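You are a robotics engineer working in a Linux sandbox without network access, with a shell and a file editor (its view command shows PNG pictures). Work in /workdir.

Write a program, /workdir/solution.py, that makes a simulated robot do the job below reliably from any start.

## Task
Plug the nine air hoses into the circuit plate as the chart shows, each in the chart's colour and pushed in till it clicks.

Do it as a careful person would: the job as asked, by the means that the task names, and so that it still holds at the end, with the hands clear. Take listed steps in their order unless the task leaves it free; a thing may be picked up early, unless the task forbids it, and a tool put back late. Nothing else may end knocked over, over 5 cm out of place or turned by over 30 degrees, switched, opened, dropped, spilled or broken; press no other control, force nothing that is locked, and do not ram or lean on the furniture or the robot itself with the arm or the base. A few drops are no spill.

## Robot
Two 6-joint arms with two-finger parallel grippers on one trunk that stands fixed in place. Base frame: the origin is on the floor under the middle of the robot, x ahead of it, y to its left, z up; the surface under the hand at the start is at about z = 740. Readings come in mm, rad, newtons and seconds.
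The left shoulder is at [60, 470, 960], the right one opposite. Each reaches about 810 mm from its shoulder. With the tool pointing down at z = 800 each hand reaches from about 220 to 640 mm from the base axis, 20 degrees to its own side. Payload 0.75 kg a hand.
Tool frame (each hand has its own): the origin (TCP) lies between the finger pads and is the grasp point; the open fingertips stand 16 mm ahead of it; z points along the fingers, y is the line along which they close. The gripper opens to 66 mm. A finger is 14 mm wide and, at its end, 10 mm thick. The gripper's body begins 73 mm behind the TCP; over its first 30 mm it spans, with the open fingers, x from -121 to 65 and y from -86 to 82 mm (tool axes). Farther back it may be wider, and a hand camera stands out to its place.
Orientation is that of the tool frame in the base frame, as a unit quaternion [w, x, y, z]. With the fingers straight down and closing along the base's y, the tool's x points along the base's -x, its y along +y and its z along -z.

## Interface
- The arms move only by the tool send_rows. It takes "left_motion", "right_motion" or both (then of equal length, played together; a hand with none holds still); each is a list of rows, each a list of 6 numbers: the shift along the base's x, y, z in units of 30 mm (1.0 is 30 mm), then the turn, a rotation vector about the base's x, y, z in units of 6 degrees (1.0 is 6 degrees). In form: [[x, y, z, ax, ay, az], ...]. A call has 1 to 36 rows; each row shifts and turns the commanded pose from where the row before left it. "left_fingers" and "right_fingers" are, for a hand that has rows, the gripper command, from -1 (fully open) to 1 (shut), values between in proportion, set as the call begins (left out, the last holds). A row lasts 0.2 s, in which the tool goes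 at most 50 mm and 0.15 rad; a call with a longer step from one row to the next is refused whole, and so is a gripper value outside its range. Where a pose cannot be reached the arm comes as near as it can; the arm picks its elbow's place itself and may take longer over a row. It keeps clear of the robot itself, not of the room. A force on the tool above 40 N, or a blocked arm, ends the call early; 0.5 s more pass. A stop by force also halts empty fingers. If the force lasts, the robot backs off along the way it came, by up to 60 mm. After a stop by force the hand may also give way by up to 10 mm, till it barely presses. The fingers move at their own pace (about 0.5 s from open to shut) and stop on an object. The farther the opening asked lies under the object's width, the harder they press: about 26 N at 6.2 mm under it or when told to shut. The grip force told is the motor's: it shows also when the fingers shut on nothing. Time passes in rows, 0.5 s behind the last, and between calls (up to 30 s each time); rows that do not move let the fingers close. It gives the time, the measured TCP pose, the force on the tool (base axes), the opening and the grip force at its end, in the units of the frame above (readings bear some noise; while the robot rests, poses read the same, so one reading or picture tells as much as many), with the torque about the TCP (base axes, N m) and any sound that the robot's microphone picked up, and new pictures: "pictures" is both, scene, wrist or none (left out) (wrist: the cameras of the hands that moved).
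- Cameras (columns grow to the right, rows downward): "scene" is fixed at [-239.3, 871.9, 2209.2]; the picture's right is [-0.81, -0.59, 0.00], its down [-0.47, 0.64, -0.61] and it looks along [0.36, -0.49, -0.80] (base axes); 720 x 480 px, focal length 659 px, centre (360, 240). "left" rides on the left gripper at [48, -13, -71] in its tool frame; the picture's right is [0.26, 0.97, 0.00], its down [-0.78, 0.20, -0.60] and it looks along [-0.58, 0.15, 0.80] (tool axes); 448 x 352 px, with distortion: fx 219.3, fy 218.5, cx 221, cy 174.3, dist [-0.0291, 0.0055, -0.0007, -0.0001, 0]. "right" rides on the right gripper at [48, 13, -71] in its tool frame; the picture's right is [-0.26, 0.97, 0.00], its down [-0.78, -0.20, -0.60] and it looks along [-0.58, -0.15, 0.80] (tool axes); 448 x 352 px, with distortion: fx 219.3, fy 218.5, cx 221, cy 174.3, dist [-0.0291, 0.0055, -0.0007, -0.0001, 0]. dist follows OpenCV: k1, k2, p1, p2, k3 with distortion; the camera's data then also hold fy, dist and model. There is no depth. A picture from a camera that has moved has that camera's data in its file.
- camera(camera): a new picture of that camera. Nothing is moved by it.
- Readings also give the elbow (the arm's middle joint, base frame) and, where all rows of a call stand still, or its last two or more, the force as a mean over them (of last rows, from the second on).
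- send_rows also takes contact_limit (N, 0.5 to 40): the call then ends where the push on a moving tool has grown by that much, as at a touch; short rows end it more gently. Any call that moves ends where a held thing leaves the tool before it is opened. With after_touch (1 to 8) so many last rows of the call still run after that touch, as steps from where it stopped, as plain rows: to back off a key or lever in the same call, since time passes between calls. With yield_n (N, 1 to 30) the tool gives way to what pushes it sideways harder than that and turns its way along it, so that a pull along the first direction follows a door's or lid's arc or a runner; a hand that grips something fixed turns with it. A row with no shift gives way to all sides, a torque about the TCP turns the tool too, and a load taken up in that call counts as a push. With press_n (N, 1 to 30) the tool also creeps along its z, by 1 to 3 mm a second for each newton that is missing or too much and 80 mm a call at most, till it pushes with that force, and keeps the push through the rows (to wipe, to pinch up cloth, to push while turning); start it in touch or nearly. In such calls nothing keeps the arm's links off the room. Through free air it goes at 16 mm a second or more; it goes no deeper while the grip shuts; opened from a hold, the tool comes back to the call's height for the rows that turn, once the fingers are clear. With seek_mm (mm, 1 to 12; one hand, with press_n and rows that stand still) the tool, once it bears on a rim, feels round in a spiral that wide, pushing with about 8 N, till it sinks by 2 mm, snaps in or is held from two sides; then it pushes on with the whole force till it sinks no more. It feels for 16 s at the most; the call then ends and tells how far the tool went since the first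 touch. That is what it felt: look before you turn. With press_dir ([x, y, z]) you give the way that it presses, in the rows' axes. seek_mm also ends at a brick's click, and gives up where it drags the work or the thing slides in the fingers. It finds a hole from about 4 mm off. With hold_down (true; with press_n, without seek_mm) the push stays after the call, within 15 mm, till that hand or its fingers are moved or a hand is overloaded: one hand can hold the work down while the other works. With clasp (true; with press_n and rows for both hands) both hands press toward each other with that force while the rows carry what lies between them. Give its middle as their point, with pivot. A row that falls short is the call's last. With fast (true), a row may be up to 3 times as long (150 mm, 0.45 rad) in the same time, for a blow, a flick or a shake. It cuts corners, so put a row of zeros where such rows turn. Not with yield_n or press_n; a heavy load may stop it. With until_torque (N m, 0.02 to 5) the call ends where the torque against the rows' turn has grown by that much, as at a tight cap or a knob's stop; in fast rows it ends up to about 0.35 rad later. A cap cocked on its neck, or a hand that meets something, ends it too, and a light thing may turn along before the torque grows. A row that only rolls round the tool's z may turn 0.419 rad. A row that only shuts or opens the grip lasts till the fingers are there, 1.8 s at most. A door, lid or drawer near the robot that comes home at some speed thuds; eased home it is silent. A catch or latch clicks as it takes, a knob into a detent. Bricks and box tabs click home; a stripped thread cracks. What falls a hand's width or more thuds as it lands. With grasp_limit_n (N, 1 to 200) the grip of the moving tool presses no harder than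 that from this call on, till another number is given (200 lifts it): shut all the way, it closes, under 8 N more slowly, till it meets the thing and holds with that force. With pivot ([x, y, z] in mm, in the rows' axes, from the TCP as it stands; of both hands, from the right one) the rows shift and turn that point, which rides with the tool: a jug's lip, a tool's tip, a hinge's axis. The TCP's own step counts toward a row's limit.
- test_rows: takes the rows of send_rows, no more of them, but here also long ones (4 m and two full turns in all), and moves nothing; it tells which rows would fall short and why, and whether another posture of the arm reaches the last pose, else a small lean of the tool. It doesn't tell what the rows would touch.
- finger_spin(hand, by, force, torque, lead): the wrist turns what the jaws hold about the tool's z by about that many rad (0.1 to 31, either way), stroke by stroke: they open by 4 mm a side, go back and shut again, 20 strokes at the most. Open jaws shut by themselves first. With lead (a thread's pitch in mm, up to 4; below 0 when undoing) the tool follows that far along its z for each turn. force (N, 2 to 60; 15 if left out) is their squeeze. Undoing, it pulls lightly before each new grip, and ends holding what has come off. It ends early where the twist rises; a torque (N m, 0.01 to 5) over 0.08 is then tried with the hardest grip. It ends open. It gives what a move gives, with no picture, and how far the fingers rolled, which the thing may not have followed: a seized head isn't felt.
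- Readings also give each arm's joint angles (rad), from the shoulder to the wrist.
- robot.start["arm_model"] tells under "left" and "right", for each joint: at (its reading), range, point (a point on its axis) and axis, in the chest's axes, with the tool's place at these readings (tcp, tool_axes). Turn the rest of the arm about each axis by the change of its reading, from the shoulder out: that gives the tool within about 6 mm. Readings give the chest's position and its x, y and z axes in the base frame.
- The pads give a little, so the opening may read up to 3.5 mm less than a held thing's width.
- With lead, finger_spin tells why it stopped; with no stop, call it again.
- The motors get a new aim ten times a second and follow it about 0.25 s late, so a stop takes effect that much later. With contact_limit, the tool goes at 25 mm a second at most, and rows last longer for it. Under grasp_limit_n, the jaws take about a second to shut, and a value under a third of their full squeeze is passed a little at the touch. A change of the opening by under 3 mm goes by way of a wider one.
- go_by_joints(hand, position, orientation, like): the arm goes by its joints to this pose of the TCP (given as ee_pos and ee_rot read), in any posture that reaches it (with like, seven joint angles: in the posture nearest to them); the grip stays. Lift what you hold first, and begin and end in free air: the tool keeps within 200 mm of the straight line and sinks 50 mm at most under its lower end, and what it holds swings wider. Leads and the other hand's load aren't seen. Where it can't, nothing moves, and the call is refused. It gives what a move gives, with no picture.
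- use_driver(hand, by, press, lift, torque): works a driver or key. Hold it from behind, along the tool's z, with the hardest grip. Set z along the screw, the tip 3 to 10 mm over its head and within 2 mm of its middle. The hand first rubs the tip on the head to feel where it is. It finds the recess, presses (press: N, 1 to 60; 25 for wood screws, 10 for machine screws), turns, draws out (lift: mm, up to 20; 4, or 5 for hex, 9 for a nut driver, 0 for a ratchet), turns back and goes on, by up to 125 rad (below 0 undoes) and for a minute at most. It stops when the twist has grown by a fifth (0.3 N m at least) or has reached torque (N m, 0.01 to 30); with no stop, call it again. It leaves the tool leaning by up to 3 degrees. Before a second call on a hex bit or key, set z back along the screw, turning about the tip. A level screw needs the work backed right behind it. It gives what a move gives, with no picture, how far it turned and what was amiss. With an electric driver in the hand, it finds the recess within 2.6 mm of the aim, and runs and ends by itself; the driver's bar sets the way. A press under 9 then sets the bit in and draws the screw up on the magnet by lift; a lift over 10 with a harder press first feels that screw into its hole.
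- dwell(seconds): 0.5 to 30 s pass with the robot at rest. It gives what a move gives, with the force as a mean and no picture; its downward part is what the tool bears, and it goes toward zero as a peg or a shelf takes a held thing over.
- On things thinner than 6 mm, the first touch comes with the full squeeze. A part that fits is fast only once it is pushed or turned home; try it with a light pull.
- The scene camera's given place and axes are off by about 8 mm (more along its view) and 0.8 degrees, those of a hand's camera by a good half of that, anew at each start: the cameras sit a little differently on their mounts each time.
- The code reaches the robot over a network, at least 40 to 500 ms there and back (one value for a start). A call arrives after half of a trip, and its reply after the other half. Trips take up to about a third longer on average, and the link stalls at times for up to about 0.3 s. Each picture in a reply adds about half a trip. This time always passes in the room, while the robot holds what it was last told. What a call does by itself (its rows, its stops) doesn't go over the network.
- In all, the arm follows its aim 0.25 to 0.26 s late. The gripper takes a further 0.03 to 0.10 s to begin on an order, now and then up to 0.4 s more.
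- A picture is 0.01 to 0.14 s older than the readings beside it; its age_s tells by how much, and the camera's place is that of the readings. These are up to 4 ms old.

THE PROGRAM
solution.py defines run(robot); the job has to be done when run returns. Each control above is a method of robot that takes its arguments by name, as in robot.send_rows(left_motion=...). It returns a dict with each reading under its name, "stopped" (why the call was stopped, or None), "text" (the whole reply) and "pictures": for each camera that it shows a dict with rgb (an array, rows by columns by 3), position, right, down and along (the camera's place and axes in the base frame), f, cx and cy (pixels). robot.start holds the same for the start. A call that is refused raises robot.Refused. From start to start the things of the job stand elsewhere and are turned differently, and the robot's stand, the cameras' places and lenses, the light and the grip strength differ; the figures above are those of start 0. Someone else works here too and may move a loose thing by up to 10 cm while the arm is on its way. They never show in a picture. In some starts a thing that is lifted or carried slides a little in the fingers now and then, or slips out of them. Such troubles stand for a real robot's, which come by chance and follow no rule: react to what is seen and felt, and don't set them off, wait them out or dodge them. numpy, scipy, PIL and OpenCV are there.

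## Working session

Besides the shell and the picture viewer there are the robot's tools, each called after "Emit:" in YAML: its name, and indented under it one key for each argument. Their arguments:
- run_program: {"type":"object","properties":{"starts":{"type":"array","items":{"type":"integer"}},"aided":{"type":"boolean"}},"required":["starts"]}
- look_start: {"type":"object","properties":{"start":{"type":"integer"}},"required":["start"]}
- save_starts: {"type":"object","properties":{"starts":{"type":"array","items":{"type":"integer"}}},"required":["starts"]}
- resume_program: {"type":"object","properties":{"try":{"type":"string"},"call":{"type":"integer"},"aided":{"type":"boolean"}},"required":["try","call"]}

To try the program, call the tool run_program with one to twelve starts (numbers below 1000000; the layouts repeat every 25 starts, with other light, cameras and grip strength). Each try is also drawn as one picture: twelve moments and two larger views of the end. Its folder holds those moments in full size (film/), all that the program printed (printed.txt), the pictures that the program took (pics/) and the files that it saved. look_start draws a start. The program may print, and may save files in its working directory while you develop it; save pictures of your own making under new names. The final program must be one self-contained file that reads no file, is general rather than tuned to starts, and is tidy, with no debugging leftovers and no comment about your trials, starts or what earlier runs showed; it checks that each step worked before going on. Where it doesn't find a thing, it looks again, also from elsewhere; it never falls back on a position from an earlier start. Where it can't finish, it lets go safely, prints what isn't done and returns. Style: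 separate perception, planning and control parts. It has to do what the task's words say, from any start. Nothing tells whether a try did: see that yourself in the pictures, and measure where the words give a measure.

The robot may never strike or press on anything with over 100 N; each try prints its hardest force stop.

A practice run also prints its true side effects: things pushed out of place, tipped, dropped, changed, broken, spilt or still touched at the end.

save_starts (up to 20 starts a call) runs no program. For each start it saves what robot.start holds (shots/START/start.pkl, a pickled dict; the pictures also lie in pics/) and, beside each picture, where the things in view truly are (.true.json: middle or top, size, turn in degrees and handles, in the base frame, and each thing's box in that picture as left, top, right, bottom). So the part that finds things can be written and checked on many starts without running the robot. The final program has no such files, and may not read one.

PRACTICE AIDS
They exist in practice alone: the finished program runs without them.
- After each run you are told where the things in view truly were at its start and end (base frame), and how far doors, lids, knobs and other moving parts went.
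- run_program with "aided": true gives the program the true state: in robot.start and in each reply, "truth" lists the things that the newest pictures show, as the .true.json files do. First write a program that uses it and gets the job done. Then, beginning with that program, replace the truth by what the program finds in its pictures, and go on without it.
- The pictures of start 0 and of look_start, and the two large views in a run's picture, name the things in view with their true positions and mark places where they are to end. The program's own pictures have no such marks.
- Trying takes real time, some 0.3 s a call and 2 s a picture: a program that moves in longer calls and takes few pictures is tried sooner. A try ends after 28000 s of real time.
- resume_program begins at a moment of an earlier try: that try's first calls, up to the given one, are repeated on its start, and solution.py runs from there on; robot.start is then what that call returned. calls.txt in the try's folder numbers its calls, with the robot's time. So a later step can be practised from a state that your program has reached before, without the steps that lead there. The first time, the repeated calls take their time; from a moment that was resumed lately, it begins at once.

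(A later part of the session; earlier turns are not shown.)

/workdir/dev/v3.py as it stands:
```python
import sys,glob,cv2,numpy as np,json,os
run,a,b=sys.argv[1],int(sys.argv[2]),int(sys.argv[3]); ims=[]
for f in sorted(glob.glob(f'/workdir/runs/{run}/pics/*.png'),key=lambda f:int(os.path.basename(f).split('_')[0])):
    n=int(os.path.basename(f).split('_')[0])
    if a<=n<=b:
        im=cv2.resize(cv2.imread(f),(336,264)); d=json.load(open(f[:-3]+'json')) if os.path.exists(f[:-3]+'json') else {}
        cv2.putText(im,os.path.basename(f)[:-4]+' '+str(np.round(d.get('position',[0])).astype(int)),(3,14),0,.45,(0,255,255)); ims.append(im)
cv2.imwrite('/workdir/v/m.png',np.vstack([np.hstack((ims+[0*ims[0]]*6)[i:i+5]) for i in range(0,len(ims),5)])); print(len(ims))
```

View /workdir/v/m.png

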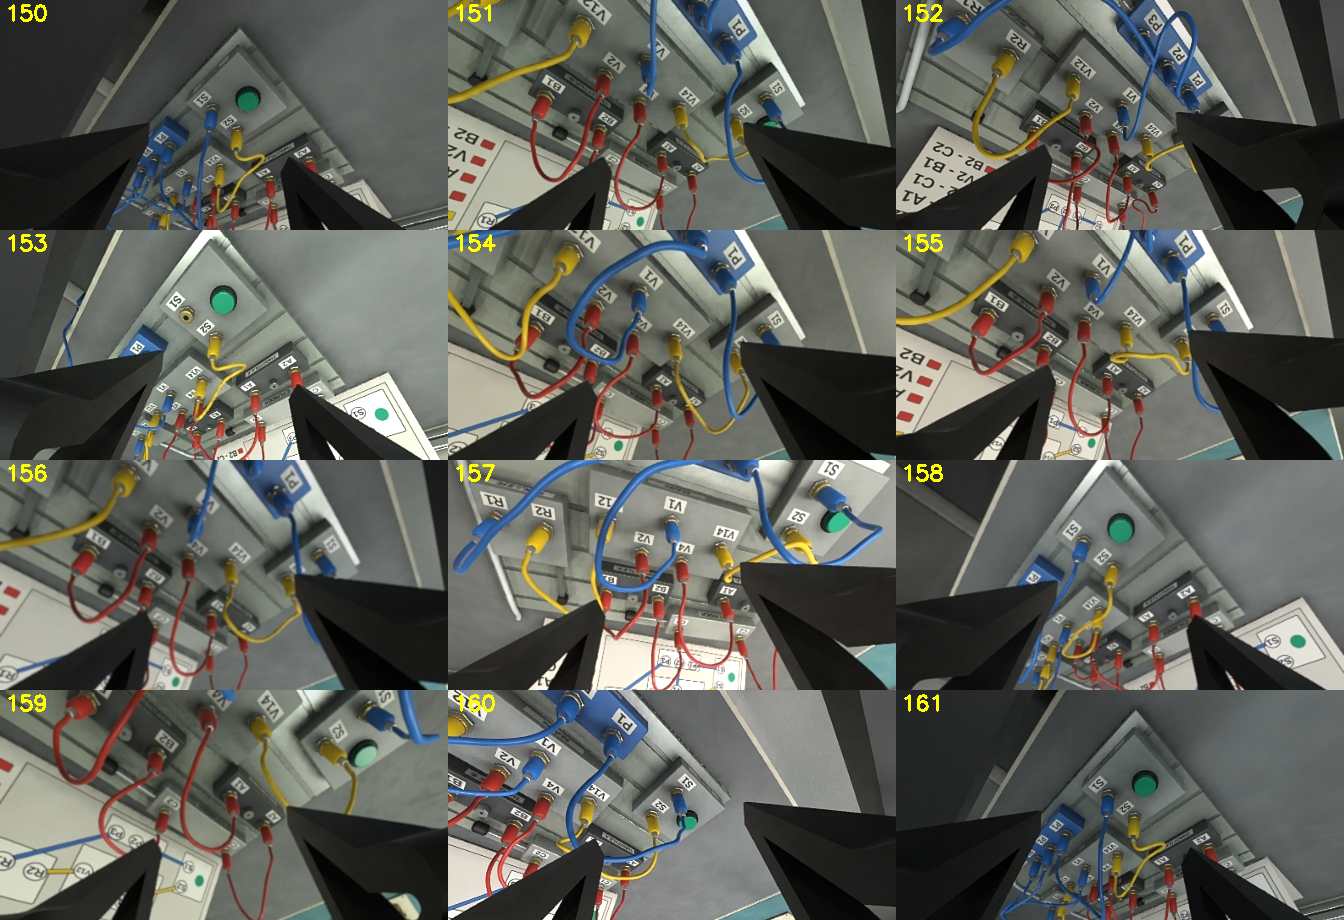

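```bash
cd /workdir && cat src/c_plugs.py
```

```text
# =============================================================================
# Perception: plugs and hoses
# =============================================================================

# The barrel's outline as (place along the axis, radius); the pin is at the positive end.
BARREL_PROFILE = [(-BARREL_HALF, BARREL_RADIUS - 2.1), (2.2 - BARREL_HALF, BARREL_RADIUS),
                  (BARREL_HALF - 1.3, BARREL_RADIUS), (BARREL_HALF, BARREL_RADIUS - 1.3)]


class Plug:
    """The middle of a plug's barrel and the direction in which its pin points."""

    def __init__(self, centre, axis, quality=0.0, doubtful=False):
        self.centre = np.array(centre, float)
        self.axis = unit(axis)
        self.quality = quality      # the share of its outline that the pictures bear out
        self.doubtful = doubtful    # no hose is clearly seen to leave just one of its ends

    def point(self, along):
        return self.centre + np.multiply.outer(along, self.axis)

    @property
    def tip(self):
        return self.point(BARREL_HALF + PIN_LENGTH)

    @property
    def tail(self):
        return self.point(-BARREL_HALF - FERRULE_LENGTH)

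    def carried(self, pose):
        """The same plug, given in the frame `pose`, in that frame's parent."""
        return Plug(pose.to_world(self.centre), pose.R @ self.axis, self.quality)

    def reversed(self):
        return Plug(self.centre, -self.axis, self.quality)

    def surface(self):
        across = CIRCLE[:, :2] @ np.array(perpendiculars(self.axis))
        return np.vstack([self.point(along) + radius * across for along, radius in BARREL_PROFILE])


def outline(picture, plug, count=48):
    """Evenly spread points of the barrel's silhouette and their outward normals in the picture."""
    points = plug.surface()
    hull = cv2.convexHull(picture.project(points).astype(np.float32), returnPoints=False)[:, 0]
    points = points[np.r_[hull, hull[0]]]
    pixels = picture.project(points)
    run = np.r_[0, np.cumsum(np.linalg.norm(np.diff(pixels, axis=0), axis=1))]
    marks = (np.arange(count) + 0.5) * run[-1] / count
    spread = np.stack([np.interp(marks, run, coordinate) for coordinate in points.T], 1)
    tangents = np.diff(pixels, axis=0)[np.clip(np.searchsorted(run, marks) - 1, 0, len(hull) - 1)]
    normals = tangents[:, ::-1] * [1, -1] / (np.linalg.norm(tangents, axis=1, keepdims=True) + 1e-9)
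    outward = np.sign(np.sum(normals * (picture.project(spread) - pixels.mean(0)), axis=1))
    return spread, normals * outward[:, None]


def find_edges(picture, colour, pixels, normals, reach):
    """How far along each normal the colour ends; NaN where it does not within `reach` pixels."""
    offsets = np.arange(-reach - 3, reach + 3.1, 0.5)
    lines = pixels[:, None] + offsets[None, :, None] * normals[:, None]
    purity, colours = sample(picture.purity(colour), lines), sample(picture.colours, lines)
    drop = (purity[:, :-12] + purity[:, 3:-9] - purity[:, 9:-3] - purity[:, 12:]) / 2
    best = np.argmax(drop - 0.25 * (offsets[6:-6] / reach) ** 2, axis=1)
    rows = np.arange(len(pixels))
    window = colours[rows[:, None], best[:, None] + np.arange(1, 12)]
    contrast = window[:, 0] - window[:, -1]
    strength = np.sum(contrast ** 2, axis=1)
    inside = np.einsum('nkc,nc->nk', window - window[:, -1:], contrast) / (strength[:, None] + 1e-6)
    edge = offsets[best + 1] + 0.5 * (np.clip(inside, 0, 1).sum(1) - 0.5)
    seen = (drop[rows, best] > 0.3) & (strength > 12 ** 2) & np.all((pixels > 2) & (pixels < picture.size - 3), 1)
    return np.where(seen, edge, np.nan)


def fit_plug(pictures, colour, guess, prior, reach=6):
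    """Fit the barrel's silhouette to the pictures. prior(plug) lists errors in standard deviations."""
    plug = guess
    for span in (reach, reach, 4, 3, 3):
        edges = []
        for picture in pictures:
            points, normals = outline(picture, plug)
            pixels = picture.project(points)
            offsets = find_edges(picture, colour, pixels, normals, span)
            seen = np.isfinite(offsets)
            edges.append((picture, points[seen] - plug.centre, normals[seen],
                          (pixels + offsets[:, None] * normals)[seen]))
        turns = np.array(perpendiculars(plug.axis))

        def moved(x):
            return Plug(plug.centre + x[:3], rotation(x[3:] @ turns) @ plug.axis)

        def misfit(x):
            turn = rotation(x[3:] @ turns)
            return np.concatenate([np.sum((picture.project(plug.centre + x[:3] + arms @ turn.T) - found) * normals, 1)
                                   for picture, arms, normals, found in edges])

        step = robust_fit(lambda x: misfit(x) / (span / 6), [8, 8, 8, 0.3, 0.3], 3, lambda x: prior(moved(x)))
        agreeing = np.sum(np.abs(misfit(step)) < 1.0)
        plug = moved(step)
    plug.quality = agreeing / (48 * len(pictures))
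    return plug


def barrel_blobs(picture, colour):
    """Thick patches of a hose's colour: centre pixel, long direction, width and length in pixels."""
    mask = (cv2.GaussianBlur(picture.purity(colour), (0, 0), 0.7) > 0.55).astype(np.uint8)
    mask = ndimage.binary_fill_holes(mask, np.ones((3, 3))) & (
        cv2.morphologyEx(mask, cv2.MORPH_CLOSE, np.ones((5, 5), np.uint8)) > 0)
    thickness = cv2.distanceTransform(mask.astype(np.uint8), cv2.DIST_L2, cv2.DIST_MASK_PRECISE)
    unclaimed, blobs = thickness.copy(), []
    while unclaimed.max() > 2.2 and len(blobs) < 30:
        row, column = np.unravel_index(unclaimed.argmax(), unclaimed.shape)
        radius = float(unclaimed[row, column])
        labels, _ = ndimage.label(unclaimed > 0.62 * radius, np.ones((3, 3)))
        core = labels == labels[row, column]
        body = cv2.distanceTransform((~core).astype(np.uint8), cv2.DIST_L2, 5) < 0.62 * radius + 0.5
        unclaimed[cv2.dilate(body.astype(np.uint8), np.ones((3, 3), np.uint8)) > 0] = 0
        pixels = np.argwhere(body & mask)[:, ::-1].astype(float)
        variances, directions = np.linalg.eigh(np.cov(pixels.T))
        blobs.append((pixels.mean(0), directions[:, 1], 2 * radius - 0.5, np.sqrt(12 * variances[1])))
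    return blobs


def hose_evidence(picture, colour, plug):
    """How clearly a hose of the colour leaves the plug's tail, from 0 to 1."""
    across = unit(np.cross(plug.axis, plug.centre - picture.pose.p))
    fans = [plug.tail + np.outer(np.arange(3, 16, 2), unit(slant * across - plug.axis))
            for slant in np.linspace(-0.5, 0.5, 9)]
    return float(sample(picture.purity(colour), picture.project(np.array(fans))).mean(1).max())


def pin_forward(pictures, colour, plug):
    """The plug turned so that its hose leaves the tail, which is seldom the lower end."""
    margin = np.mean([hose_evidence(picture, colour, plug) - hose_evidence(picture, colour, plug.reversed())
                      for picture in pictures]) - 0.6 * plug.axis[2]
    return Plug(plug.centre, plug.axis if margin > 0 else -plug.axis, plug.quality, abs(margin) < 0.4)


def lying_prior(plug):
    return np.array([(plug.centre[2] - TABLE_Z - BARREL_RADIUS - 0.5) / 1.5, plug.axis[2] / 0.05])


def lying_plugs(picture, colour):
    """The plugs of a colour that lie on the table."""
    plugs = []
    for pixel, direction, width, length in barrel_blobs(picture, colour):
        centre, ahead = picture.on_level([pixel, pixel + direction], TABLE_Z + BARREL_RADIUS)
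        size = width * picture.depth(centre) / picture.focal[0] / (2 * BARREL_RADIUS)
        if 0.7 < size < 1.4 and length > 1.1 * width:
            plug = fit_plug([picture], colour, Plug(centre, ahead - centre), lying_prior, 4)
            plug = fit_plug([picture], colour, pin_forward([picture], colour, plug), lying_prior, 3)
            whole = picture.shows(plug.point(np.array([-BARREL_HALF, BARREL_HALF]))).all()
            if whole and plug.quality > 0.6 and abs(plug.axis[2]) < 0.35:
                plugs.append(pin_forward([picture], colour, plug))
    return plugs


def hose_stretches(picture, colour, plug):
    """The straight stretches of the hose that leaves a lying plug, each given as a plug lying in its place."""
    labels, _ = ndimage.label(picture.purity(colour) > 0.4, np.ones((3, 3)))
    pixels = np.argwhere(labels)
    if not len(pixels):
        return []
    points, labels = picture.on_level(pixels[:, ::-1], TABLE_Z + 3), labels[tuple(pixels.T)]
    start = np.linalg.norm(points - plug.point(-BARREL_HALF - FERRULE_LENGTH - 12), axis=1) < 12
    points, found = points[np.isin(labels, labels[start])], []
    for point in points:
        if all(norm(point - other.centre) > 10 for other in found):
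            near = points[np.linalg.norm(points - point, axis=1) < 15, :2]
            variances, directions = np.linalg.eigh(np.cov(near.T, bias=True))
            if variances[0] < 2.3 ** 2 and variances[1] > 7.5 ** 2:
                found.append(Plug(np.r_[near.mean(0), TABLE_Z + BARREL_RADIUS], np.r_[directions[:, 1], 0]))
    return found


def near_prior(expected, shift, turn):
    return lambda plug: np.r_[(plug.centre - expected.centre) / shift, (plug.axis - expected.axis) / turn]


def looks_like(picture, plug, other):
    """Whether two plugs are the same, given that a picture says little about distance."""
    sight, apart = other.centre - picture.pose.p, plug.centre - other.centre
    return norm(np.cross(unit(sight), apart)) < 10 and norm(apart) < 0.3 * norm(sight)


def loose_plugs(pictures, colour, seated):
    """The plugs of a colour, in any position, that two pictures from different places show besides the `seated` ones."""
    plugs, origins = [], np.array([picture.pose.p for picture in pictures])
    for blobs in itertools.product(*(barrel_blobs(picture, colour) for picture in pictures)):
        rays = np.array([picture.rays([blob[0], blob[0] + blob[1]]) for picture, blob in zip(pictures, blobs)])
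        depths = np.linalg.lstsq(rays[:, 0].T * [1, -1], origins[1] - origins[0], rcond=None)[0]
        points = origins + depths[:, None] * rays[:, 0]
        sizes = depths * [blob[2] for blob in blobs] / pictures[0].focal[0] / (2 * BARREL_RADIUS)
        if norm(points[0] - points[1]) < 8 and norm(points[0] - origins[0]) < 350 and np.all((sizes > 0.65) & (sizes < 1.5)):
            sight, across = unit(rays[0, 0]), unit(rays[0, 1] - rays[0, 0])
            guesses = [Plug(points.mean(0), np.cos(tilt) * across + np.sin(tilt) * sight) for tilt in (-1, -0.5, 0, 0.5, 1)]
            plug = max((fit_plug(pictures, colour, guess, near_prior(guess, 10, 1), 4) for guess in guesses),
                       key=lambda fit: fit.quality)
            plug = pin_forward(pictures, colour, plug)
            plugs.append(pin_forward(pictures, colour, fit_plug(pictures, colour, plug, near_prior(plug, 10, 1), 3)))
    return [plug for plug in plugs if plug.quality > 0.67
            and not any(all(looks_like(picture, plug, other) for picture in pictures) for other in seated)]


def shows_barrel(picture, colour, plug):
    """Whether a picture has the colour all over the pin's half of a barrel, which hides the mouth of its port."""
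    across = unit(np.cross(plug.axis, plug.centre - picture.pose.p))
    points = plug.point(np.linspace(0, BARREL_HALF, 6)) + np.multiply.outer([[-3.5], [0], [3.5]], across)
    coloured = sample(picture.purity(colour), picture.project(points)) > 0.35
    return picture.shows(points).all() and coloured.mean() > 0.85


def trace_neck(pictures, colour, plug):
    """The first stretch of a plug's hose, as points 2 mm apart from its tail on."""
    sides, marks = np.array(perpendiculars(plug.axis)), np.arange(-1.95, 2, 0.13) + 0.01
    bends = np.array([bend for bend in itertools.product(marks, marks) if norm(bend) < 2.2])
    runs = np.arange(2, 39, 2.0)
    spreads = np.array([np.clip((runs - first) / length, 0, 1) for first, length in ((0, 38), (8, 22), (8, 12), (16, 12))])
    angles = np.linalg.norm(bends, axis=1)[:, None, None]
    turns = angles * spreads
    steps = np.sin(turns)[..., None] * (bends @ sides / angles[:, 0])[:, None, None] - np.cos(turns)[..., None] * plug.axis
    curves = plug.tail + 2.0 * np.cumsum(steps, axis=2)
    score = -0.1 * np.sum((bends - sides @ UP) ** 2, axis=1)[:, None] - [0, 0.01, 0.02, 0.02]
    for picture in pictures:
        tinted = cv2.GaussianBlur(picture.purity(colour), (0, 0), 2.5)
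        score += np.stack([sample(tinted, picture.project(curves[:, index])).mean(1) for index in range(len(spreads))], 1)
    return np.vstack([plug.tail, curves[np.unravel_index(score.argmax(), score.shape)]])


def neck_place(pictures, colour, plug, distance):
    """Where to pinch a plug's hose: a distance behind the barrel's middle, or nearer if the hose bends away before."""
    neck = trace_neck(pictures, colour, plug)
    behind = 2.0 * np.arange(1, len(neck)) + BARREL_HALF + FERRULE_LENGTH
    straight = -np.diff(neck, axis=0) @ plug.axis / 2 > np.cos(0.8)
    return neck[1:][(behind <= distance - 6) | (behind <= distance) & straight][-1]


def trace_hose(pictures, colour, plug, anchor):
    """A hose's course from a loose plug to a seated one, as points 2 mm apart, and how well the pictures bear it out."""
    random, length = np.random.default_rng(0), HOSE_LENGTH[colour]
    t, k = np.linspace(0, 1, 33)[:, None], np.arange(6)
    blend = np.array([1, 5, 10, 10, 5, 1]) * t ** k * (1 - t) ** (5 - k)
    distances = [ndimage.distance_transform_edt(picture.purity(colour) < 0.45).astype(np.float32) for picture in pictures]

    def curves(shapes):
        """Bezier curves; a shape has the lengths of the two handles and the shifts of the two inner points."""
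        first, last = plug.tail - np.abs(shapes[:, :1]) * plug.axis, anchor.tail + np.abs(shapes[:, 1:2]) * UP
        inner = [0.7 * a + 0.3 * b + shift for a, b, shift in ((first, last, shapes[:, 2:5]), (last, first, shapes[:, 5:]))]
        return blend @ np.stack(np.broadcast_arrays(plug.tail, first, *inner, last, anchor.tail), 1)

    def scores(points, blur):
        steps = np.diff(points, axis=1)
        sizes = np.linalg.norm(steps, axis=2)
        bending = np.sum(np.sum(np.diff(steps / sizes[..., None], axis=1) ** 2, axis=2) / sizes[:, 1:], axis=1)
        support = np.mean([np.exp(-sample(distance, picture.project(points[:, 1:])) / blur)
                           for picture, distance in zip(pictures, distances)], axis=0)
        return np.sum(support * sizes, axis=1) / sizes.sum(1) - ((sizes.sum(1) - length) / 50) ** 2 - 0.5 * bending

    shapes = np.r_[45, 45, [0, 0, 25] * 2] + random.normal(size=(2700, 8)) * np.r_[15, 15, [45] * 6]
    for blur in np.geomspace(8, 1.5, 10):
        merits = np.concatenate([scores(curves(part), blur) for part in np.split(shapes, len(shapes) // 900)])
        best = shapes[np.argsort(-merits)[:60]]
        shapes = np.vstack([best, np.repeat(best, 14, axis=0) + random.normal(size=(840, 8)) * 2 * blur])
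    points = curves(best[:1])[0]
    run = np.r_[0, np.cumsum(np.linalg.norm(np.diff(points, axis=0), axis=1))]
    return np.stack([np.interp(np.arange(0, run[-1], 2), run, values) for values in points.T], 1), float(merits.max())


def with_hose(pictures, colour, plug, anchor):
    """A loose plug, turned so that a hose leads from its tail to the anchor; that hose, and how well it is borne out."""
    options = [(either, *trace_hose(pictures, colour, either, anchor)) for either in (plug, plug.reversed())]
    margin = options[0][2] - options[1][2] + 0.1 * (not plug.doubtful)
    plug, hose, merit = options[int(margin < 0)]
    return Plug(plug.centre, plug.axis, plug.quality, abs(margin) < 0.05), hose, merit


def believed(tilt):
    """A picture says little about a tilt towards the camera, so only a large one is believed."""
    return tilt ** 3 / (tilt ** 2 + 0.1 ** 2)


def guess_plugs(picture, colour):
    """Plugs that would explain the thick patches of a colour, placed by their apparent size, pin down."""
    guesses = []
    for pixel, direction, width, length in barrel_blobs(picture, colour):
        if width > 7 and length < 3.5 * width:
            ray, ahead = picture.rays([pixel, pixel + direction])
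            centre = picture.pose.p + ray * 2 * BARREL_RADIUS * picture.focal[0] / width * np.sqrt(norm(ray))
            edge_on = unit(np.cross(ray, ahead))
            guesses.append(Plug(centre, edge_on[2] * edge_on - UP if length > 1.3 * width else -UP))
    return guesses


def hanging_plug(picture, colour, expected, tolerance, seated=()):
    """The plug, none of the `seated` ones, that hangs within `tolerance` mm of where it is expected, or None."""
    ahead, plugs = unit((expected.centre - picture.pose.p) * [1, 1, 0]), []
    for guess in [expected] + guess_plugs(picture, colour):
        if norm(guess.centre - expected.centre) < tolerance + 30:
            free = fit_plug([picture], colour, guess, lambda plug: plug.axis[:2] / 0.15)
            tilt = believed(free.axis @ ahead)
            start = Plug(free.centre, free.axis + (tilt - free.axis @ ahead) * ahead)
            plugs.append(fit_plug([picture], colour, start, lambda plug: (plug.axis[None] @ ahead - tilt) / 0.01, 3))
    return max((plug for plug in plugs if plug.quality > 0.5 and norm(plug.centre - expected.centre) < tolerance
                and not any(looks_like(picture, plug, other) for other in seated)),
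               key=lambda plug: plug.quality - norm(plug.centre - expected.centre) / 100, default=None)


def held_plug(picture, colour, tool, expected):
    """The plug between the fingers, in the tool's frame, fitted from where it is expected there."""
    def fit(start, axis, spread):
        def prior(plug):
            local = plug.carried(tool.inverse())
            slip = local.centre - expected.centre
            return np.r_[local.centre[1] / 0.7, local.axis[1] / 0.02, slip @ expected.axis / 6,
                         np.cross(slip, expected.axis)[1] / 1.5, np.cross(local.axis, axis)[1] / spread]

        return fit_plug([picture], colour, start.carried(tool), prior).carried(tool.inverse())

    kept = fit(expected, expected.axis, 0.008)
    if kept.quality < 0.6:
        kept = max([kept] + [fit(Plug(expected.point(slip), expected.axis), expected.axis, 0.008) for slip in (-5, 5)],
                   key=lambda plug: plug.quality - 0.015 * norm(plug.centre - expected.centre))
    free = fit(kept, expected.axis, 0.1)
    turned = fit(free, about_y(believed(np.cross(expected.axis, free.axis)[1])) @ expected.axis, 0.008)
    return turned if turned.quality > 0.55 else kept
```

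```bash
cd /workdir && sed -n 1,110p src/a_geometry.py; cat runs/036_start153/printed.txt | head -30; cat dev/t101.py; cat dev/x7.py
```

```text
"""Plug nine air hoses into the pneumatic circuit plate.

Each hose is lifted by one plug and passed from hand to hand until both hands
hold a plug pin down. The plugs are then guided into their ports by the hand
cameras and pushed till they click. Lengths are in mm, angles in rad unless a
name says degrees, and places are in the robot's base frame.
"""
import itertools
from collections import Counter
from contextlib import contextmanager
from functools import cached_property, lru_cache

import cv2
import numpy as np
from scipy import ndimage

# =============================================================================
# The job and its parts
# =============================================================================

# The chart: colour and the two ports of every hose, in an order that leaves the hands room.
CHART = [
    ('red', 'A2', 'C1'), ('red', 'B2', 'C2'), ('red', 'V2', 'B1'), ('red', 'V4', 'A1'),
    ('yellow', 'R2', 'V12'), ('blue', 'P3', 'R1'), ('blue', 'P2', 'V1'), ('yellow', 'S2', 'V14'), ('blue', 'P1', 'S1'),
]
# The mouths of the ports in the plate's own frame.
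PORTS = {
    'V1': (0, 0), 'V14': (14, 64), 'V12': (14, -64), 'V4': (42, 24), 'V2': (42, -24),
    'P1': (-68, 42), 'P2': (-68, 0), 'P3': (-68, -42), 'S1': (-68, 133), 'S2': (-23, 133),
    'A2': (89, 175), 'A1': (89, 105), 'C1': (165, 173), 'C2': (165, 59),
    'B2': (107, 11), 'B1': (107, -59), 'R2': (38, -127), 'R1': (38, -171),
}
PORT_NAMES = list(PORTS)
PORT_COLOURS = {name: colour for colour, *ports in CHART for name in ports}
PORT_LAYOUT = np.array([PORTS[name] + (0,) for name in PORT_NAMES], float)
# Boxes in the plate's frame (x from and to, y from and to, top): one over the whole plate, and one for each part.
PLATE_OUTLINE = np.array([(-100, 185, -205, 205, 2)])
PLATE_PARTS = np.array([
    (-108, 212, -208, 208, -42), (-75, 245, -206, -188, -29), (-28, 57, -85, 85, -12), (-95, -54, -64, 64, -12),
    (-96, -6, 112, 199, -12), (61, 103, 88, 192, -12), (79, 121, -76, 28, -12), (135, 181, 41, 191, -12),
    (9, 83, -191, -108, -12), (-68, -32, 158, 194, 2), (79, 99, 130, 150, 2), (97, 117, -34, -14, 2),
    (148, 168, -30, 41, -12), (83, 145, -135, -100, -12),
    *((x - 8, x + 8, y - 8, y + 8, 0) for x, y in PORTS.values())])
TABLE_Z = 740.0
PORT_HEIGHT = 52.5          # of a port's mouth over the table
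HOSE_LENGTH = {'red': 200.0, 'yellow': 200.0, 'blue': 250.0}
BARREL_RADIUS = 6.75
BARREL_HALF = 13.5          # half the length of a plug's coloured barrel
PIN_LENGTH = 9.0
FERRULE_LENGTH = 8.5

# =============================================================================
# Geometry and kinematics
# =============================================================================

HANDS = ('left', 'right')
OTHER = {'left': 'right', 'right': 'left'}
SIDE = {'left': 1.0, 'right': -1.0}
UP = np.array([0.0, 0.0, 1.0])
SHOULDER = {hand: np.array([60.0, 470.0 * SIDE[hand], 960.0]) for hand in HANDS}
PLATFORM_EDGE = np.array([180.0, 0.0, 830.0])      # the front upper edge of the platform that carries the arms
UPPER_ARM = np.array([59.55, 0.0, 300.0])
FOREARM = 300.0
WRIST_TO_TCP = 199.8
JOINT_LOW = np.array([-3.054, -1.815, 0.035, -3.054, -1.833, -3.054])
JOINT_HIGH = np.array([3.054, 1.222, 3.107, 3.054, 2.199, 3.054])
JOINT_STIFFNESS = 1000 * np.array([200.0, 250.0, 230.0, 120.0, 180.0, 15.0])    # N mm per rad
FINGERS_DOWN = np.diag([-1.0, 1.0, -1.0])
FINGERTIP = 16.0            # ahead of the TCP
FINGER_HALF = 7.0           # half a fingertip's width
CAMERA_SEAT = np.array([48.0, 0.0, -71.0])      # in the tool's frame, to within its offset to one side


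def norm(v):
    return float(np.linalg.norm(v))


def unit(v):
    return np.asarray(v, float) / max(norm(v), 1e-9)


def angle_between(a, b):
    return float(np.arccos(np.clip(unit(a) @ unit(b), -1, 1)))


def heading(v):
    return float(np.arctan2(v[1], v[0]))


def perpendiculars(axis):
    first = unit(np.cross(axis, np.eye(3)[np.argmin(np.abs(axis))]))
    return first, np.cross(axis, first)


def rotation(vector):
    return cv2.Rodrigues(np.array(vector, float))[0]


def rotation_vector(R):
    sine = np.array([R[2, 1] - R[1, 2], R[0, 2] - R[2, 0], R[1, 0] - R[0, 1]]) / 2
    angle = np.arctan2(norm(sine), (np.trace(R) - 1) / 2)
    return unit(sine) * angle if angle < 3.0 else cv2.Rodrigues(R)[0].ravel()


def about_y(angle):
    c, s = np.cos(angle), np.sin(angle)
    return np.array([[c, 0, s], [0, 1.0, 0], [-s, 0, c]])


def about_z(angle):
Setback: the plug has shifted in the fingers
Setback: the fingers have missed the plug
Setback: the fingers have missed the plug
Setback: the plug has shifted in the fingers
Setback: no way found to take the loose blue hose
Setback: no way found to take the loose blue hose
Setback: no way found to take the loose blue hose
Setback: no way found to take the loose blue hose
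Setback: no way found to take the loose blue hose
Setback: no way found to take the loose blue hose
Setback: no way found to take the loose blue hose
Setback: no way found to take the loose blue hose
Setback: no way found to take the loose blue hose
Setback: no way found to take the loose blue hose
Setback: no way found to take the loose blue hose
Setback: no way found to take the loose blue hose
Setback: no way found to take the loose blue hose
Setback: no way found to take the loose blue hose
Setback: no way found to take the loose blue hose
Setback: no way found to take the loose blue hose
Setback: no way found to take the loose blue hose
Setback: no way found to take the loose blue hose
Setback: no way found to take the loose blue hose
Setback: no way found to take the loose blue hose
Setback: no way found to take the loose blue hose
Setback: no way found to take the loose blue hose
Setback: no way found to take the loose blue hose
Setback: no way found to take the loose blue hose
Setback: no way found to take the loose blue hose
Setback: no way found to take the loose blue hose
exec(open('/workdir/dev/lib.py').read())
run='037_start153'; d=unplain(pickle.load(open(f'runs/{run}/cp_425.pkl','rb'))); rig=d['rig']; st=d['state']
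M=moves(run)
for n,h,c,o,k in M:
    if n<=439: rig.readings.update(o)
sc=Scene(rig.calibration.plate(),st['seated']|{'V1'},st['setbacks'])
grips={'left':st['grips']['left']}
load_=hose_load(sc,'blue',grips,['V1'])
paths=route(sc,{h:rig.posture(h) for h in HANDS},{'right':rest_postures(sc,'right')},{'left':HOLDING,'right':26},load_)
print(len(paths['right']), sc.port('V1'), rig.pose('left').p, rig.pose('left').R[:,2])
ends=[seated_plug(sc.port('V1')),AIR_GRIP.carried(rig.pose('left'))]; hose=hose_room(ends,250); print(hose[:11].round())
for s in np.linspace(0,.6,13):
    T=forward('right',along(paths['right'],s)); print(round(s,2),T.p.round(),T.R[:,2].round(2),'tips',T.to_world([0,18,16]).round(),T.to_world([0,-18,16]).round(),gaps_to_hand('right',T,66,hose).min().round())
E6=np.array([1,1,1,57,57,57])
def P(pl): return f'{pl.centre.round(1)} ax{pl.axis.round(2)*1} q{pl.quality:.2f} ang {np.degrees(np.arctan2(pl.axis[0],pl.axis[2])):.1f}'
def _wrap(cls,name,after=None):
    f=getattr(cls,name)
    def g(self,*a,**k):
        note('>>',name,*[x for x in a if isinstance(x,(str,tuple))]); r=f(self,*a,**k)
        if after: after(self,a,r)
        return r
    setattr(cls,name,g)
for _n in ('survey','pick','hand_over','let_go','pass_on','bring_first','bring_second','plug_in','regroup','retrieve','review','begin','check_ports','lift'): _wrap(Skills,_n)
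_wrap(Skills,'close',lambda s,a,r: note('expected',P(a[1].carried(s.rig.pose(a[0]).inverse())),'got',P(s.grips[a[0]])))
_wrap(Skills,'find_hose',lambda s,a,r: r[1][1] and note('PICK',r[1][0],P(r[1][1][0]),r[1][1][1],np.degrees(grip_angle(r[1][1][2])),r[1][1][0].doubtful))
_wrap(Skills,'find_pinch',lambda s,a,r: note('PINCH',r))
_wrap(Skills,'pull_clear')
_wrap(Rig,'settle',lambda s,a,r: note('left',s.pose(a[0]).step_to(a[1])*E6))
def save(job,name):
    sk=job.skills; checkpoint(sk.rig,name,state={k:v for k,v in sk.__dict__.items() if k not in('rig','random')},roles=job.roles)
def reload(robot,path):
    d=restore(path); job=Job(robot); job.skills.rig=d['rig']; job.skills.__dict__.update(d['state']); job.roles=d['roles'];  return job
class Enough(Exception): pass
_step=Job.step
def _step2(self):
    save(self,str(REC.n)); _step(self)
Job.step=_step2
_print=print; _count=[0]
def print(*a):
    note('TROUBLE' if 'Setback' in a[0] else 'PRINT',*a); _print(REC.n,a[0][:80]); _count[0]+='Setback' in a[0]
    if _count[0]>MAXT: raise Enough()
def go(robot):
    try:
        if RESUME:
            job=reload(robot,RESUME); job.prepare=lambda: None
            if ONE: job.connect(job.skills.colour,job.skills.ports); save(job,str(REC.n)); return
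        else: job=Job(robot)
        job.run(); save(job,str(REC.n))
    except Enough: pass
def run(robot): harness(go,robot)
```

```bash
cd /workdir && ls runs/036_start153/pics/*.png | xargs -n1 basename | sort -n | awk -F_ '$1>560 && $1<800' | tr '\n' ' '; head -3 runs/036_start153/calls.txt; cat runs/036_start153/pics/$(ls runs/036_start153/pics | grep json | sort -n | sed -n 110p)
```

```text
572_left.png 574_left.png 577_left.png 579_left.png 582_left.png 585_left.png 591_left.png 627_left.png 630_left.png 634_left.png 635_right.png 637_left.png 638_right.png 640_left.png 641_right.png 648_left.png 651_left.png 652_right.png 654_left.png 655_right.png 657_left.png 658_right.png 667_left.png 670_left.png 673_left.png 678_right.png 680_right.png 683_right.png 685_right.png 688_left.png 690_left.png 693_left.png 695_left.png 699_right.png 701_right.png 704_right.png 706_right.png 709_right.png 711_right.png 715_right.png 717_right.png 720_right.png 722_right.png 725_left.png 727_left.png 730_left.png 732_left.png 736_right.png 738_right.png 741_right.png 743_right.png 746_right.png 748_right.png 752_right.png 754_right.png 757_right.png 759_right.png 762_left.png 764_left.png 767_left.png 769_left.png 772_right.png 775_right.png 778_right.png 780_right.png 783_right.png 785_right.png 789_right.png 791_right.png 794_right.png 796_right.png 799_left.png 1 1.8 s go_by_joints
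2 3.1 s go_by_joints
3 6.5 s send_rows
{"position": [318.7, -74.1, 1046.2], "right": [-0.9486, 0.2248, 0.2227], "down": [0.2054, -0.098, 0.9738], "along": [0.2407, 0.9695, 0.0468], "f": 219.3, "cx": 221.0, "cy": 174.3, "fy": 218.5, "dist": [-0.0291, 0.0055, -0.0007, -0.0001, 0], "model": "radial", "age_s": 0.097}
```

```bash
cd /workdir && python3 dev/v3.py 036_start153 577 673
```

```text
23
```

View /workdir/v/m.png

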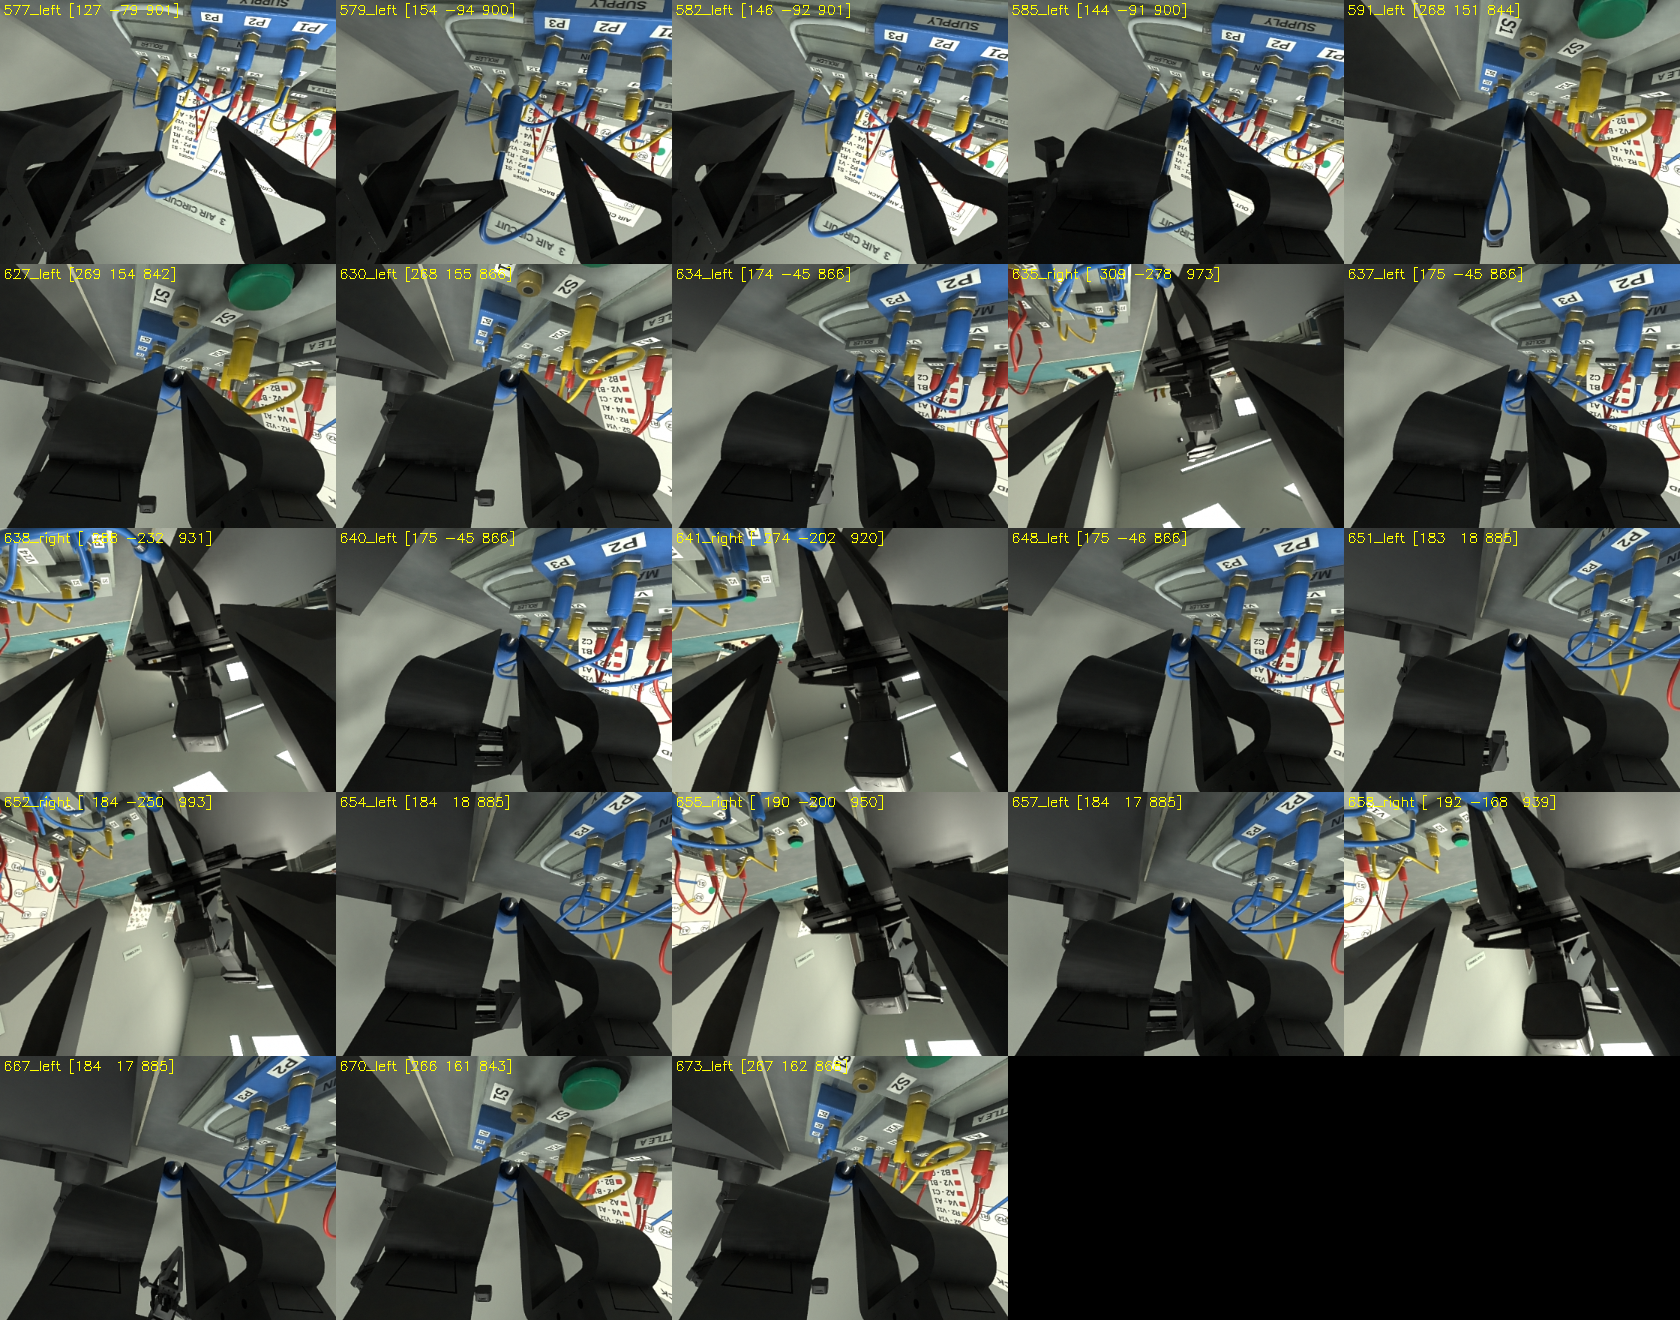

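```bash
cd /workdir && for d in runs/03[1-7]_start*; do echo "$(basename $d): $(sed -E 's/^[0-9]+ //; s/Setback: //' $d/printed.txt | cut -c1-60 | uniq -c | awk '{$1=$1};1' | tr '\n' ';' | cut -c1-420)"; done
```

```text
031_start85: 1 a move has failed: stopped in row 10 (right hand): the held;1 All nine hoses are plugged in.;
031_start88: 1 the hose lies out of reach;1 the plug has shifted in the fingers;1 All nine hoses are plugged in.;
031_start89: 1 All nine hoses are plugged in.;
031_start90: 1 All nine hoses are plugged in.;
031_start91: 1 the plug does not click into V4;1 All nine hoses are plugged in.;
031_start92: 2 the plug is not where it was;2 a move has failed: the way is out of reach;1 All nine hoses are plugged in.;
031_start94: 1 All nine hoses are plugged in.;
031_start95: 1 the plug has shifted in the fingers;2 a move has failed: stopped in row 6 (right hand): the force;1 All nine hoses are plugged in.;
031_start96: 1 All nine hoses are plugged in.;
031_start97: 2 the plug does not click into S2;1 All nine hoses are plugged in.;
031_start98: 1 a move has failed: stopped in row 8 (left hand): the held th;1 All nine hoses are plugged in.;
031_start99: 2 the plug has shifted in the fingers;1 All nine hoses are plugged in.;
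032_start91: 
033_start97: 1 the plug has shifted in the fingers;
034_start100: 1 the plug has shifted in the fingers;1 the plug is not where it was;2 the fingers have missed the plug;9 the plug is not where it was;1 a move has failed: stopped in row 11 (left hand): the held t;1 no way found to take the loose yellow hose;
034_start101: 1 All nine hoses are plugged in.;
034_start103: 1 All nine hoses are plugged in.;
034_start104: 4 the hose lies out of reach;1 All nine hoses are plugged in.;
034_start105: 1 the fingers have missed the plug;1 All nine hoses are plugged in.;
034_start106: 1 All nine hoses are plugged in.;
034_start107: 1 All nine hoses are plugged in.;
034_start108: 1 a move has failed: stopped in row 25 (right hand): the force;4 the plug has shifted in the fingers;1 All nine hoses are plugged in.;
034_start109: 1 the plug has shifted in the fingers;1 All nine hoses are plugged in.;
034_start111: 3 the fingers have missed the plug;1 the hose lies out of reach;1 All nine hoses are plugged in.;
034_start112: 1 All nine hoses are plugged in.;
034_start118: 1 All nine hoses are plugged in.;
035_start120: 1 drop ('A2', 'C1');1 drop ('B2', 'C2');1 the plug does not click into B2;2 the fingers have missed the plug;1 drop ('V2', 'B1');1 drop ('V4', 'A1');1 the hanging plug is not in view;1 a move has failed: stopped in row 10 (left hand): the force;1 a move has failed: stopped in row 15 (left hand): the force;1 drop ('R2', 'V12');1 drop ('P3', 'R1');1 the fingers have missed the plug;1 drop ('P2', 'V1');1 drop ('S2', 'V1
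035_start121: 1 drop ('A2', 'C1');1 drop ('B2', 'C2');1 drop ('V2', 'B1');1 drop ('V4', 'A1');1 a move has failed: stopped in row 15 (left hand): the force;1 a move has failed: the way is out of reach;1 a move has failed: stopped in row 6 (right hand): the arm wa;1 the hanging plug is not in view;1 a move has failed: stopped in row 5 (right hand): the arm wa;1 a move has failed: the way is out of reach;1 a move has failed: stopped
035_start134: 1 drop ('A2', 'C1');1 the hanging plug is not in view;1 a move has failed: the way is out of reach;1 the fingers have missed the plug;1 drop ('B2', 'C2');1 the fingers have missed the plug;1 drop ('V2', 'B1');1 drop ('V4', 'A1');1 drop ('R2', 'V12');2 the hanging plug is not in view;2 a move has failed: the way is out of reach;1 a move has failed: stopped in row 12 (left hand): the arm wa;1 a move has failed: the way
035_start137: 1 drop ('A2', 'C1');1 the fingers have missed the plug;1 a move has failed: stopped in row 6 (right hand): the arm wa;1 the fingers have missed the plug;1 a move has failed: stopped in row 8 (left hand): the force o;4 the hanging plug is not in view;1 drop ('B2', 'C2');1 drop ('V2', 'B1');1 the hanging plug is not in view;2 the fingers have missed the plug;1 drop ('V4', 'A1');1 no way found to take the loose red hose
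036_start150: 1 All nine hoses are plugged in.;
036_start151: 1 the plug has shifted in the fingers;1 the plug is stuck in its port without a click;1 a move has failed: stopped in row 6 (right hand): the force;1 All nine hoses are plugged in.;
036_start152: 1 the plug has shifted in the fingers;2 the fingers have missed the plug;1 All nine hoses are plugged in.;
036_start153: 1 the plug has shifted in the fingers;2 the fingers have missed the plug;1 the plug has shifted in the fingers;32 no way found to take the loose blue hose;1 Not done: the blue hose from P1 to S1.;
036_start154: 2 the hose lies out of reach;1 All nine hoses are plugged in.;
036_start155: 1 All nine hoses are plugged in.;
036_start156: 1 the plug has shifted in the fingers;1 All nine hoses are plugged in.;
036_start157: 1 All nine hoses are plugged in.;
036_start158: 4 the hanging plug is not in view;6 no way found to pick a red hose;1 All nine hoses are plugged in.;
036_start159: 1 All nine hoses are plugged in.;
036_start160: 1 All nine hoses are plugged in.;
036_start161: 3 the fingers have missed the plug;1 a move has failed: the way is out of reach;1 All nine hoses are plugged in.;
037_start151: 1 the fingers have missed the plug;1 All nine hoses are plugged in.;
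037_start153: 1 the fingers have missed the plug;1 a move has failed: stopped in row 9 (right hand): the force;1 the hanging plug is not in view;1 All nine hoses are plugged in.;
037_start158: 1 the plug has shifted in the fingers;3 no way found to pass the hose on;1 All nine hoses are plugged in.;
037_start161: 3 the fingers have missed the plug;1 All nine hoses are plugged in.;
```

```bash
cd /workdir && cat dev/t95.py; cat dev/drop.py; cat dev/t102.py; ls runs | cut -c1-3 | uniq -c | tr '\n' ' '
```

```text
import re,glob,sys
for f in sorted(glob.glob(f'runs/{sys.argv[1]}_*/log.txt')):
    L=open(f).read().split('\n'); n=0; line=''; last=None; cnt=0
    def add(s):
        global line,last,cnt
        if s==last and s.startswith('NOWAY'): cnt+=1; return
        if cnt: line+=f'x{cnt+1}'
        cnt=0; last=s; line+=' '+s
    print(f[5:17])
    for l in L:
        m=re.match(r'(\d+) ',l)
        if m: n=int(m[1])
        if '>> begin' in l:
            if line: print('  ',line)
            line=f'@{n} '+re.sub(r"[(',)]",'',l.split('begin ')[1]); cnt=0
        if 'FORCED' in l: add('DROP')
        if '# retrieve' in l: add(f"[{n}:{'L' if ' left ' in l else 'R'}{'neck' if 'q0.00 ang' in l.split('] q')[1][:9] or l.count('q0.00')==2 else 'barrel'}]")
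        if 'TROUBLE' in l:
            t=l.split('Setback: ')[1]
            add('NOWAY' if 'no way found to take' in t else f'{n}:'+('miss' if 'missed' in t else 'FORCE' if 'force' in t else 'reach' if 'reach' in t else 'unseen' if 'not in view' in t else 'lost' if 'left the' in t else t[:22].replace(' ','_')))
        if "'pop'" in l: add(f'{n}:POP')
        if '>> hand_over' in l and 'DROP' in line: add('ho')
        if 'SEATED' in l: add('ok'+l.split()[2])
    print('  ',line)

_second=Job.step_to_second_port; _dropped=set()
def _second2(self):
    sk=self.skills; hs=sk.holders()
    if len(hs)==1 and sk.ports not in _dropped and DROP(CHART.index((sk.colour,*sk.ports))):
        _dropped.add(sk.ports); h=hs[0]; name,=set(sk.ports)-set(sk.anchors())
        if not by_the_neck(sk.grips[h]) and np.random.default_rng(REC.n).random()<0.5: sk.bring_second(h,name)
        note('FORCED DROP',h,sk.ports); _print(REC.n,'drop',sk.ports)
        sk.rig.fingers(h,30); sk.grips[h]=None; sk.withdraw(h); return
    _second(self)
Job.step_to_second_port=_second2
import re,glob,sys,numpy as np
rows=[]
for f in sorted(sum((glob.glob(f'runs/{b}_*/log.txt') for b in sys.argv[1:]),[])):
    L=open(f).read().split('\n'); cur=None; hang=None; tilt={}; n=0
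    for l in L:
        m=re.match(r'(\d+) ',l)
        if m: n=int(m[1])
        if '# hanging [' in l: hang=[float(x) for x in re.search(r'ax\[([^\]]*)\]',l)[1].split()]
        if '>> pick' in l: hang=None
        if '>> close' in l: closer=l.split()[-1]; tilt[closer]=(np.degrees(np.arccos(-hang[2])) if hang else -1); tilt[closer+'n']=n+2
        if '>> bring_' in l: hand=l.split()[3]
        if '>> plug_in' in l: cur=dict(run=f[5:17],n=n,q=None,att=0,res='?',tilt=tilt.get(hand),hand=hand,cn=tilt.get(hand+'n')); rows.append(cur)
        if cur is None: continue
        if '# held' in l and cur['q'] is None: cur['q']=float(re.search(r' q([\d.]+)',l)[1]); cur['ang']=float(re.search(r'ang (\S+)',l)[1]); cur['n']=n
        if '# landing' in l: cur['att']+=1
        if 'JAMMED' in l: cur['jam']=1
        if 'SEATED' in l: cur['res']='ok'; cur['port']=l.split()[2]; cur=None
        elif 'TROUBLE' in l: cur['res']=l.split('Setback: ')[1][:25]; cur=None
rows=[r for r in rows if r['q'] is not None]
q=np.array([r['q'] for r in rows]); print(len(rows),np.percentile(q,[1,2,5,10,25,50]))
for lo,hi in ((0,.55),(.55,.6),(.6,.65),(.65,.7),(.7,.8),(.8,1.1)):
    b=[r for r in rows if lo<=r['q']<hi]; print(lo,len(b),'multi',sum(r['att']>1 for r in b),'jam',sum('jam' in r for r in b),'fail',sum(r['res']!='ok' and r['att']>0 for r in b))
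for lo,hi in ((-2,0),(0,5),(5,10),(10,15),(15,20),(20,90)):
    b=[r for r in rows if lo<=r['tilt']<hi]; print('tilt',lo,len(b),'multi',sum(r['att']>1 for r in b),'jam',sum('jam' in r for r in b),'fail',sum(r['res']!='ok' and r['att']>0 for r in b))
for r in rows:
    if r['res']!='ok' or 'jam' in r or r['att']>2 or r['q']<.55: print({k:(round(v,1) if k=='tilt' else v) for k,v in r.items()})
import pickle; pickle.dump(rows,open('/tmp/rows.pkl','wb'))
      1 020       3 021       1 022      10 023       3 024       3 025       1 026      10 027       1 028       1 029       4 030      12 031       1 032       1 033      12 034       4 035      12 036       4 037 
```

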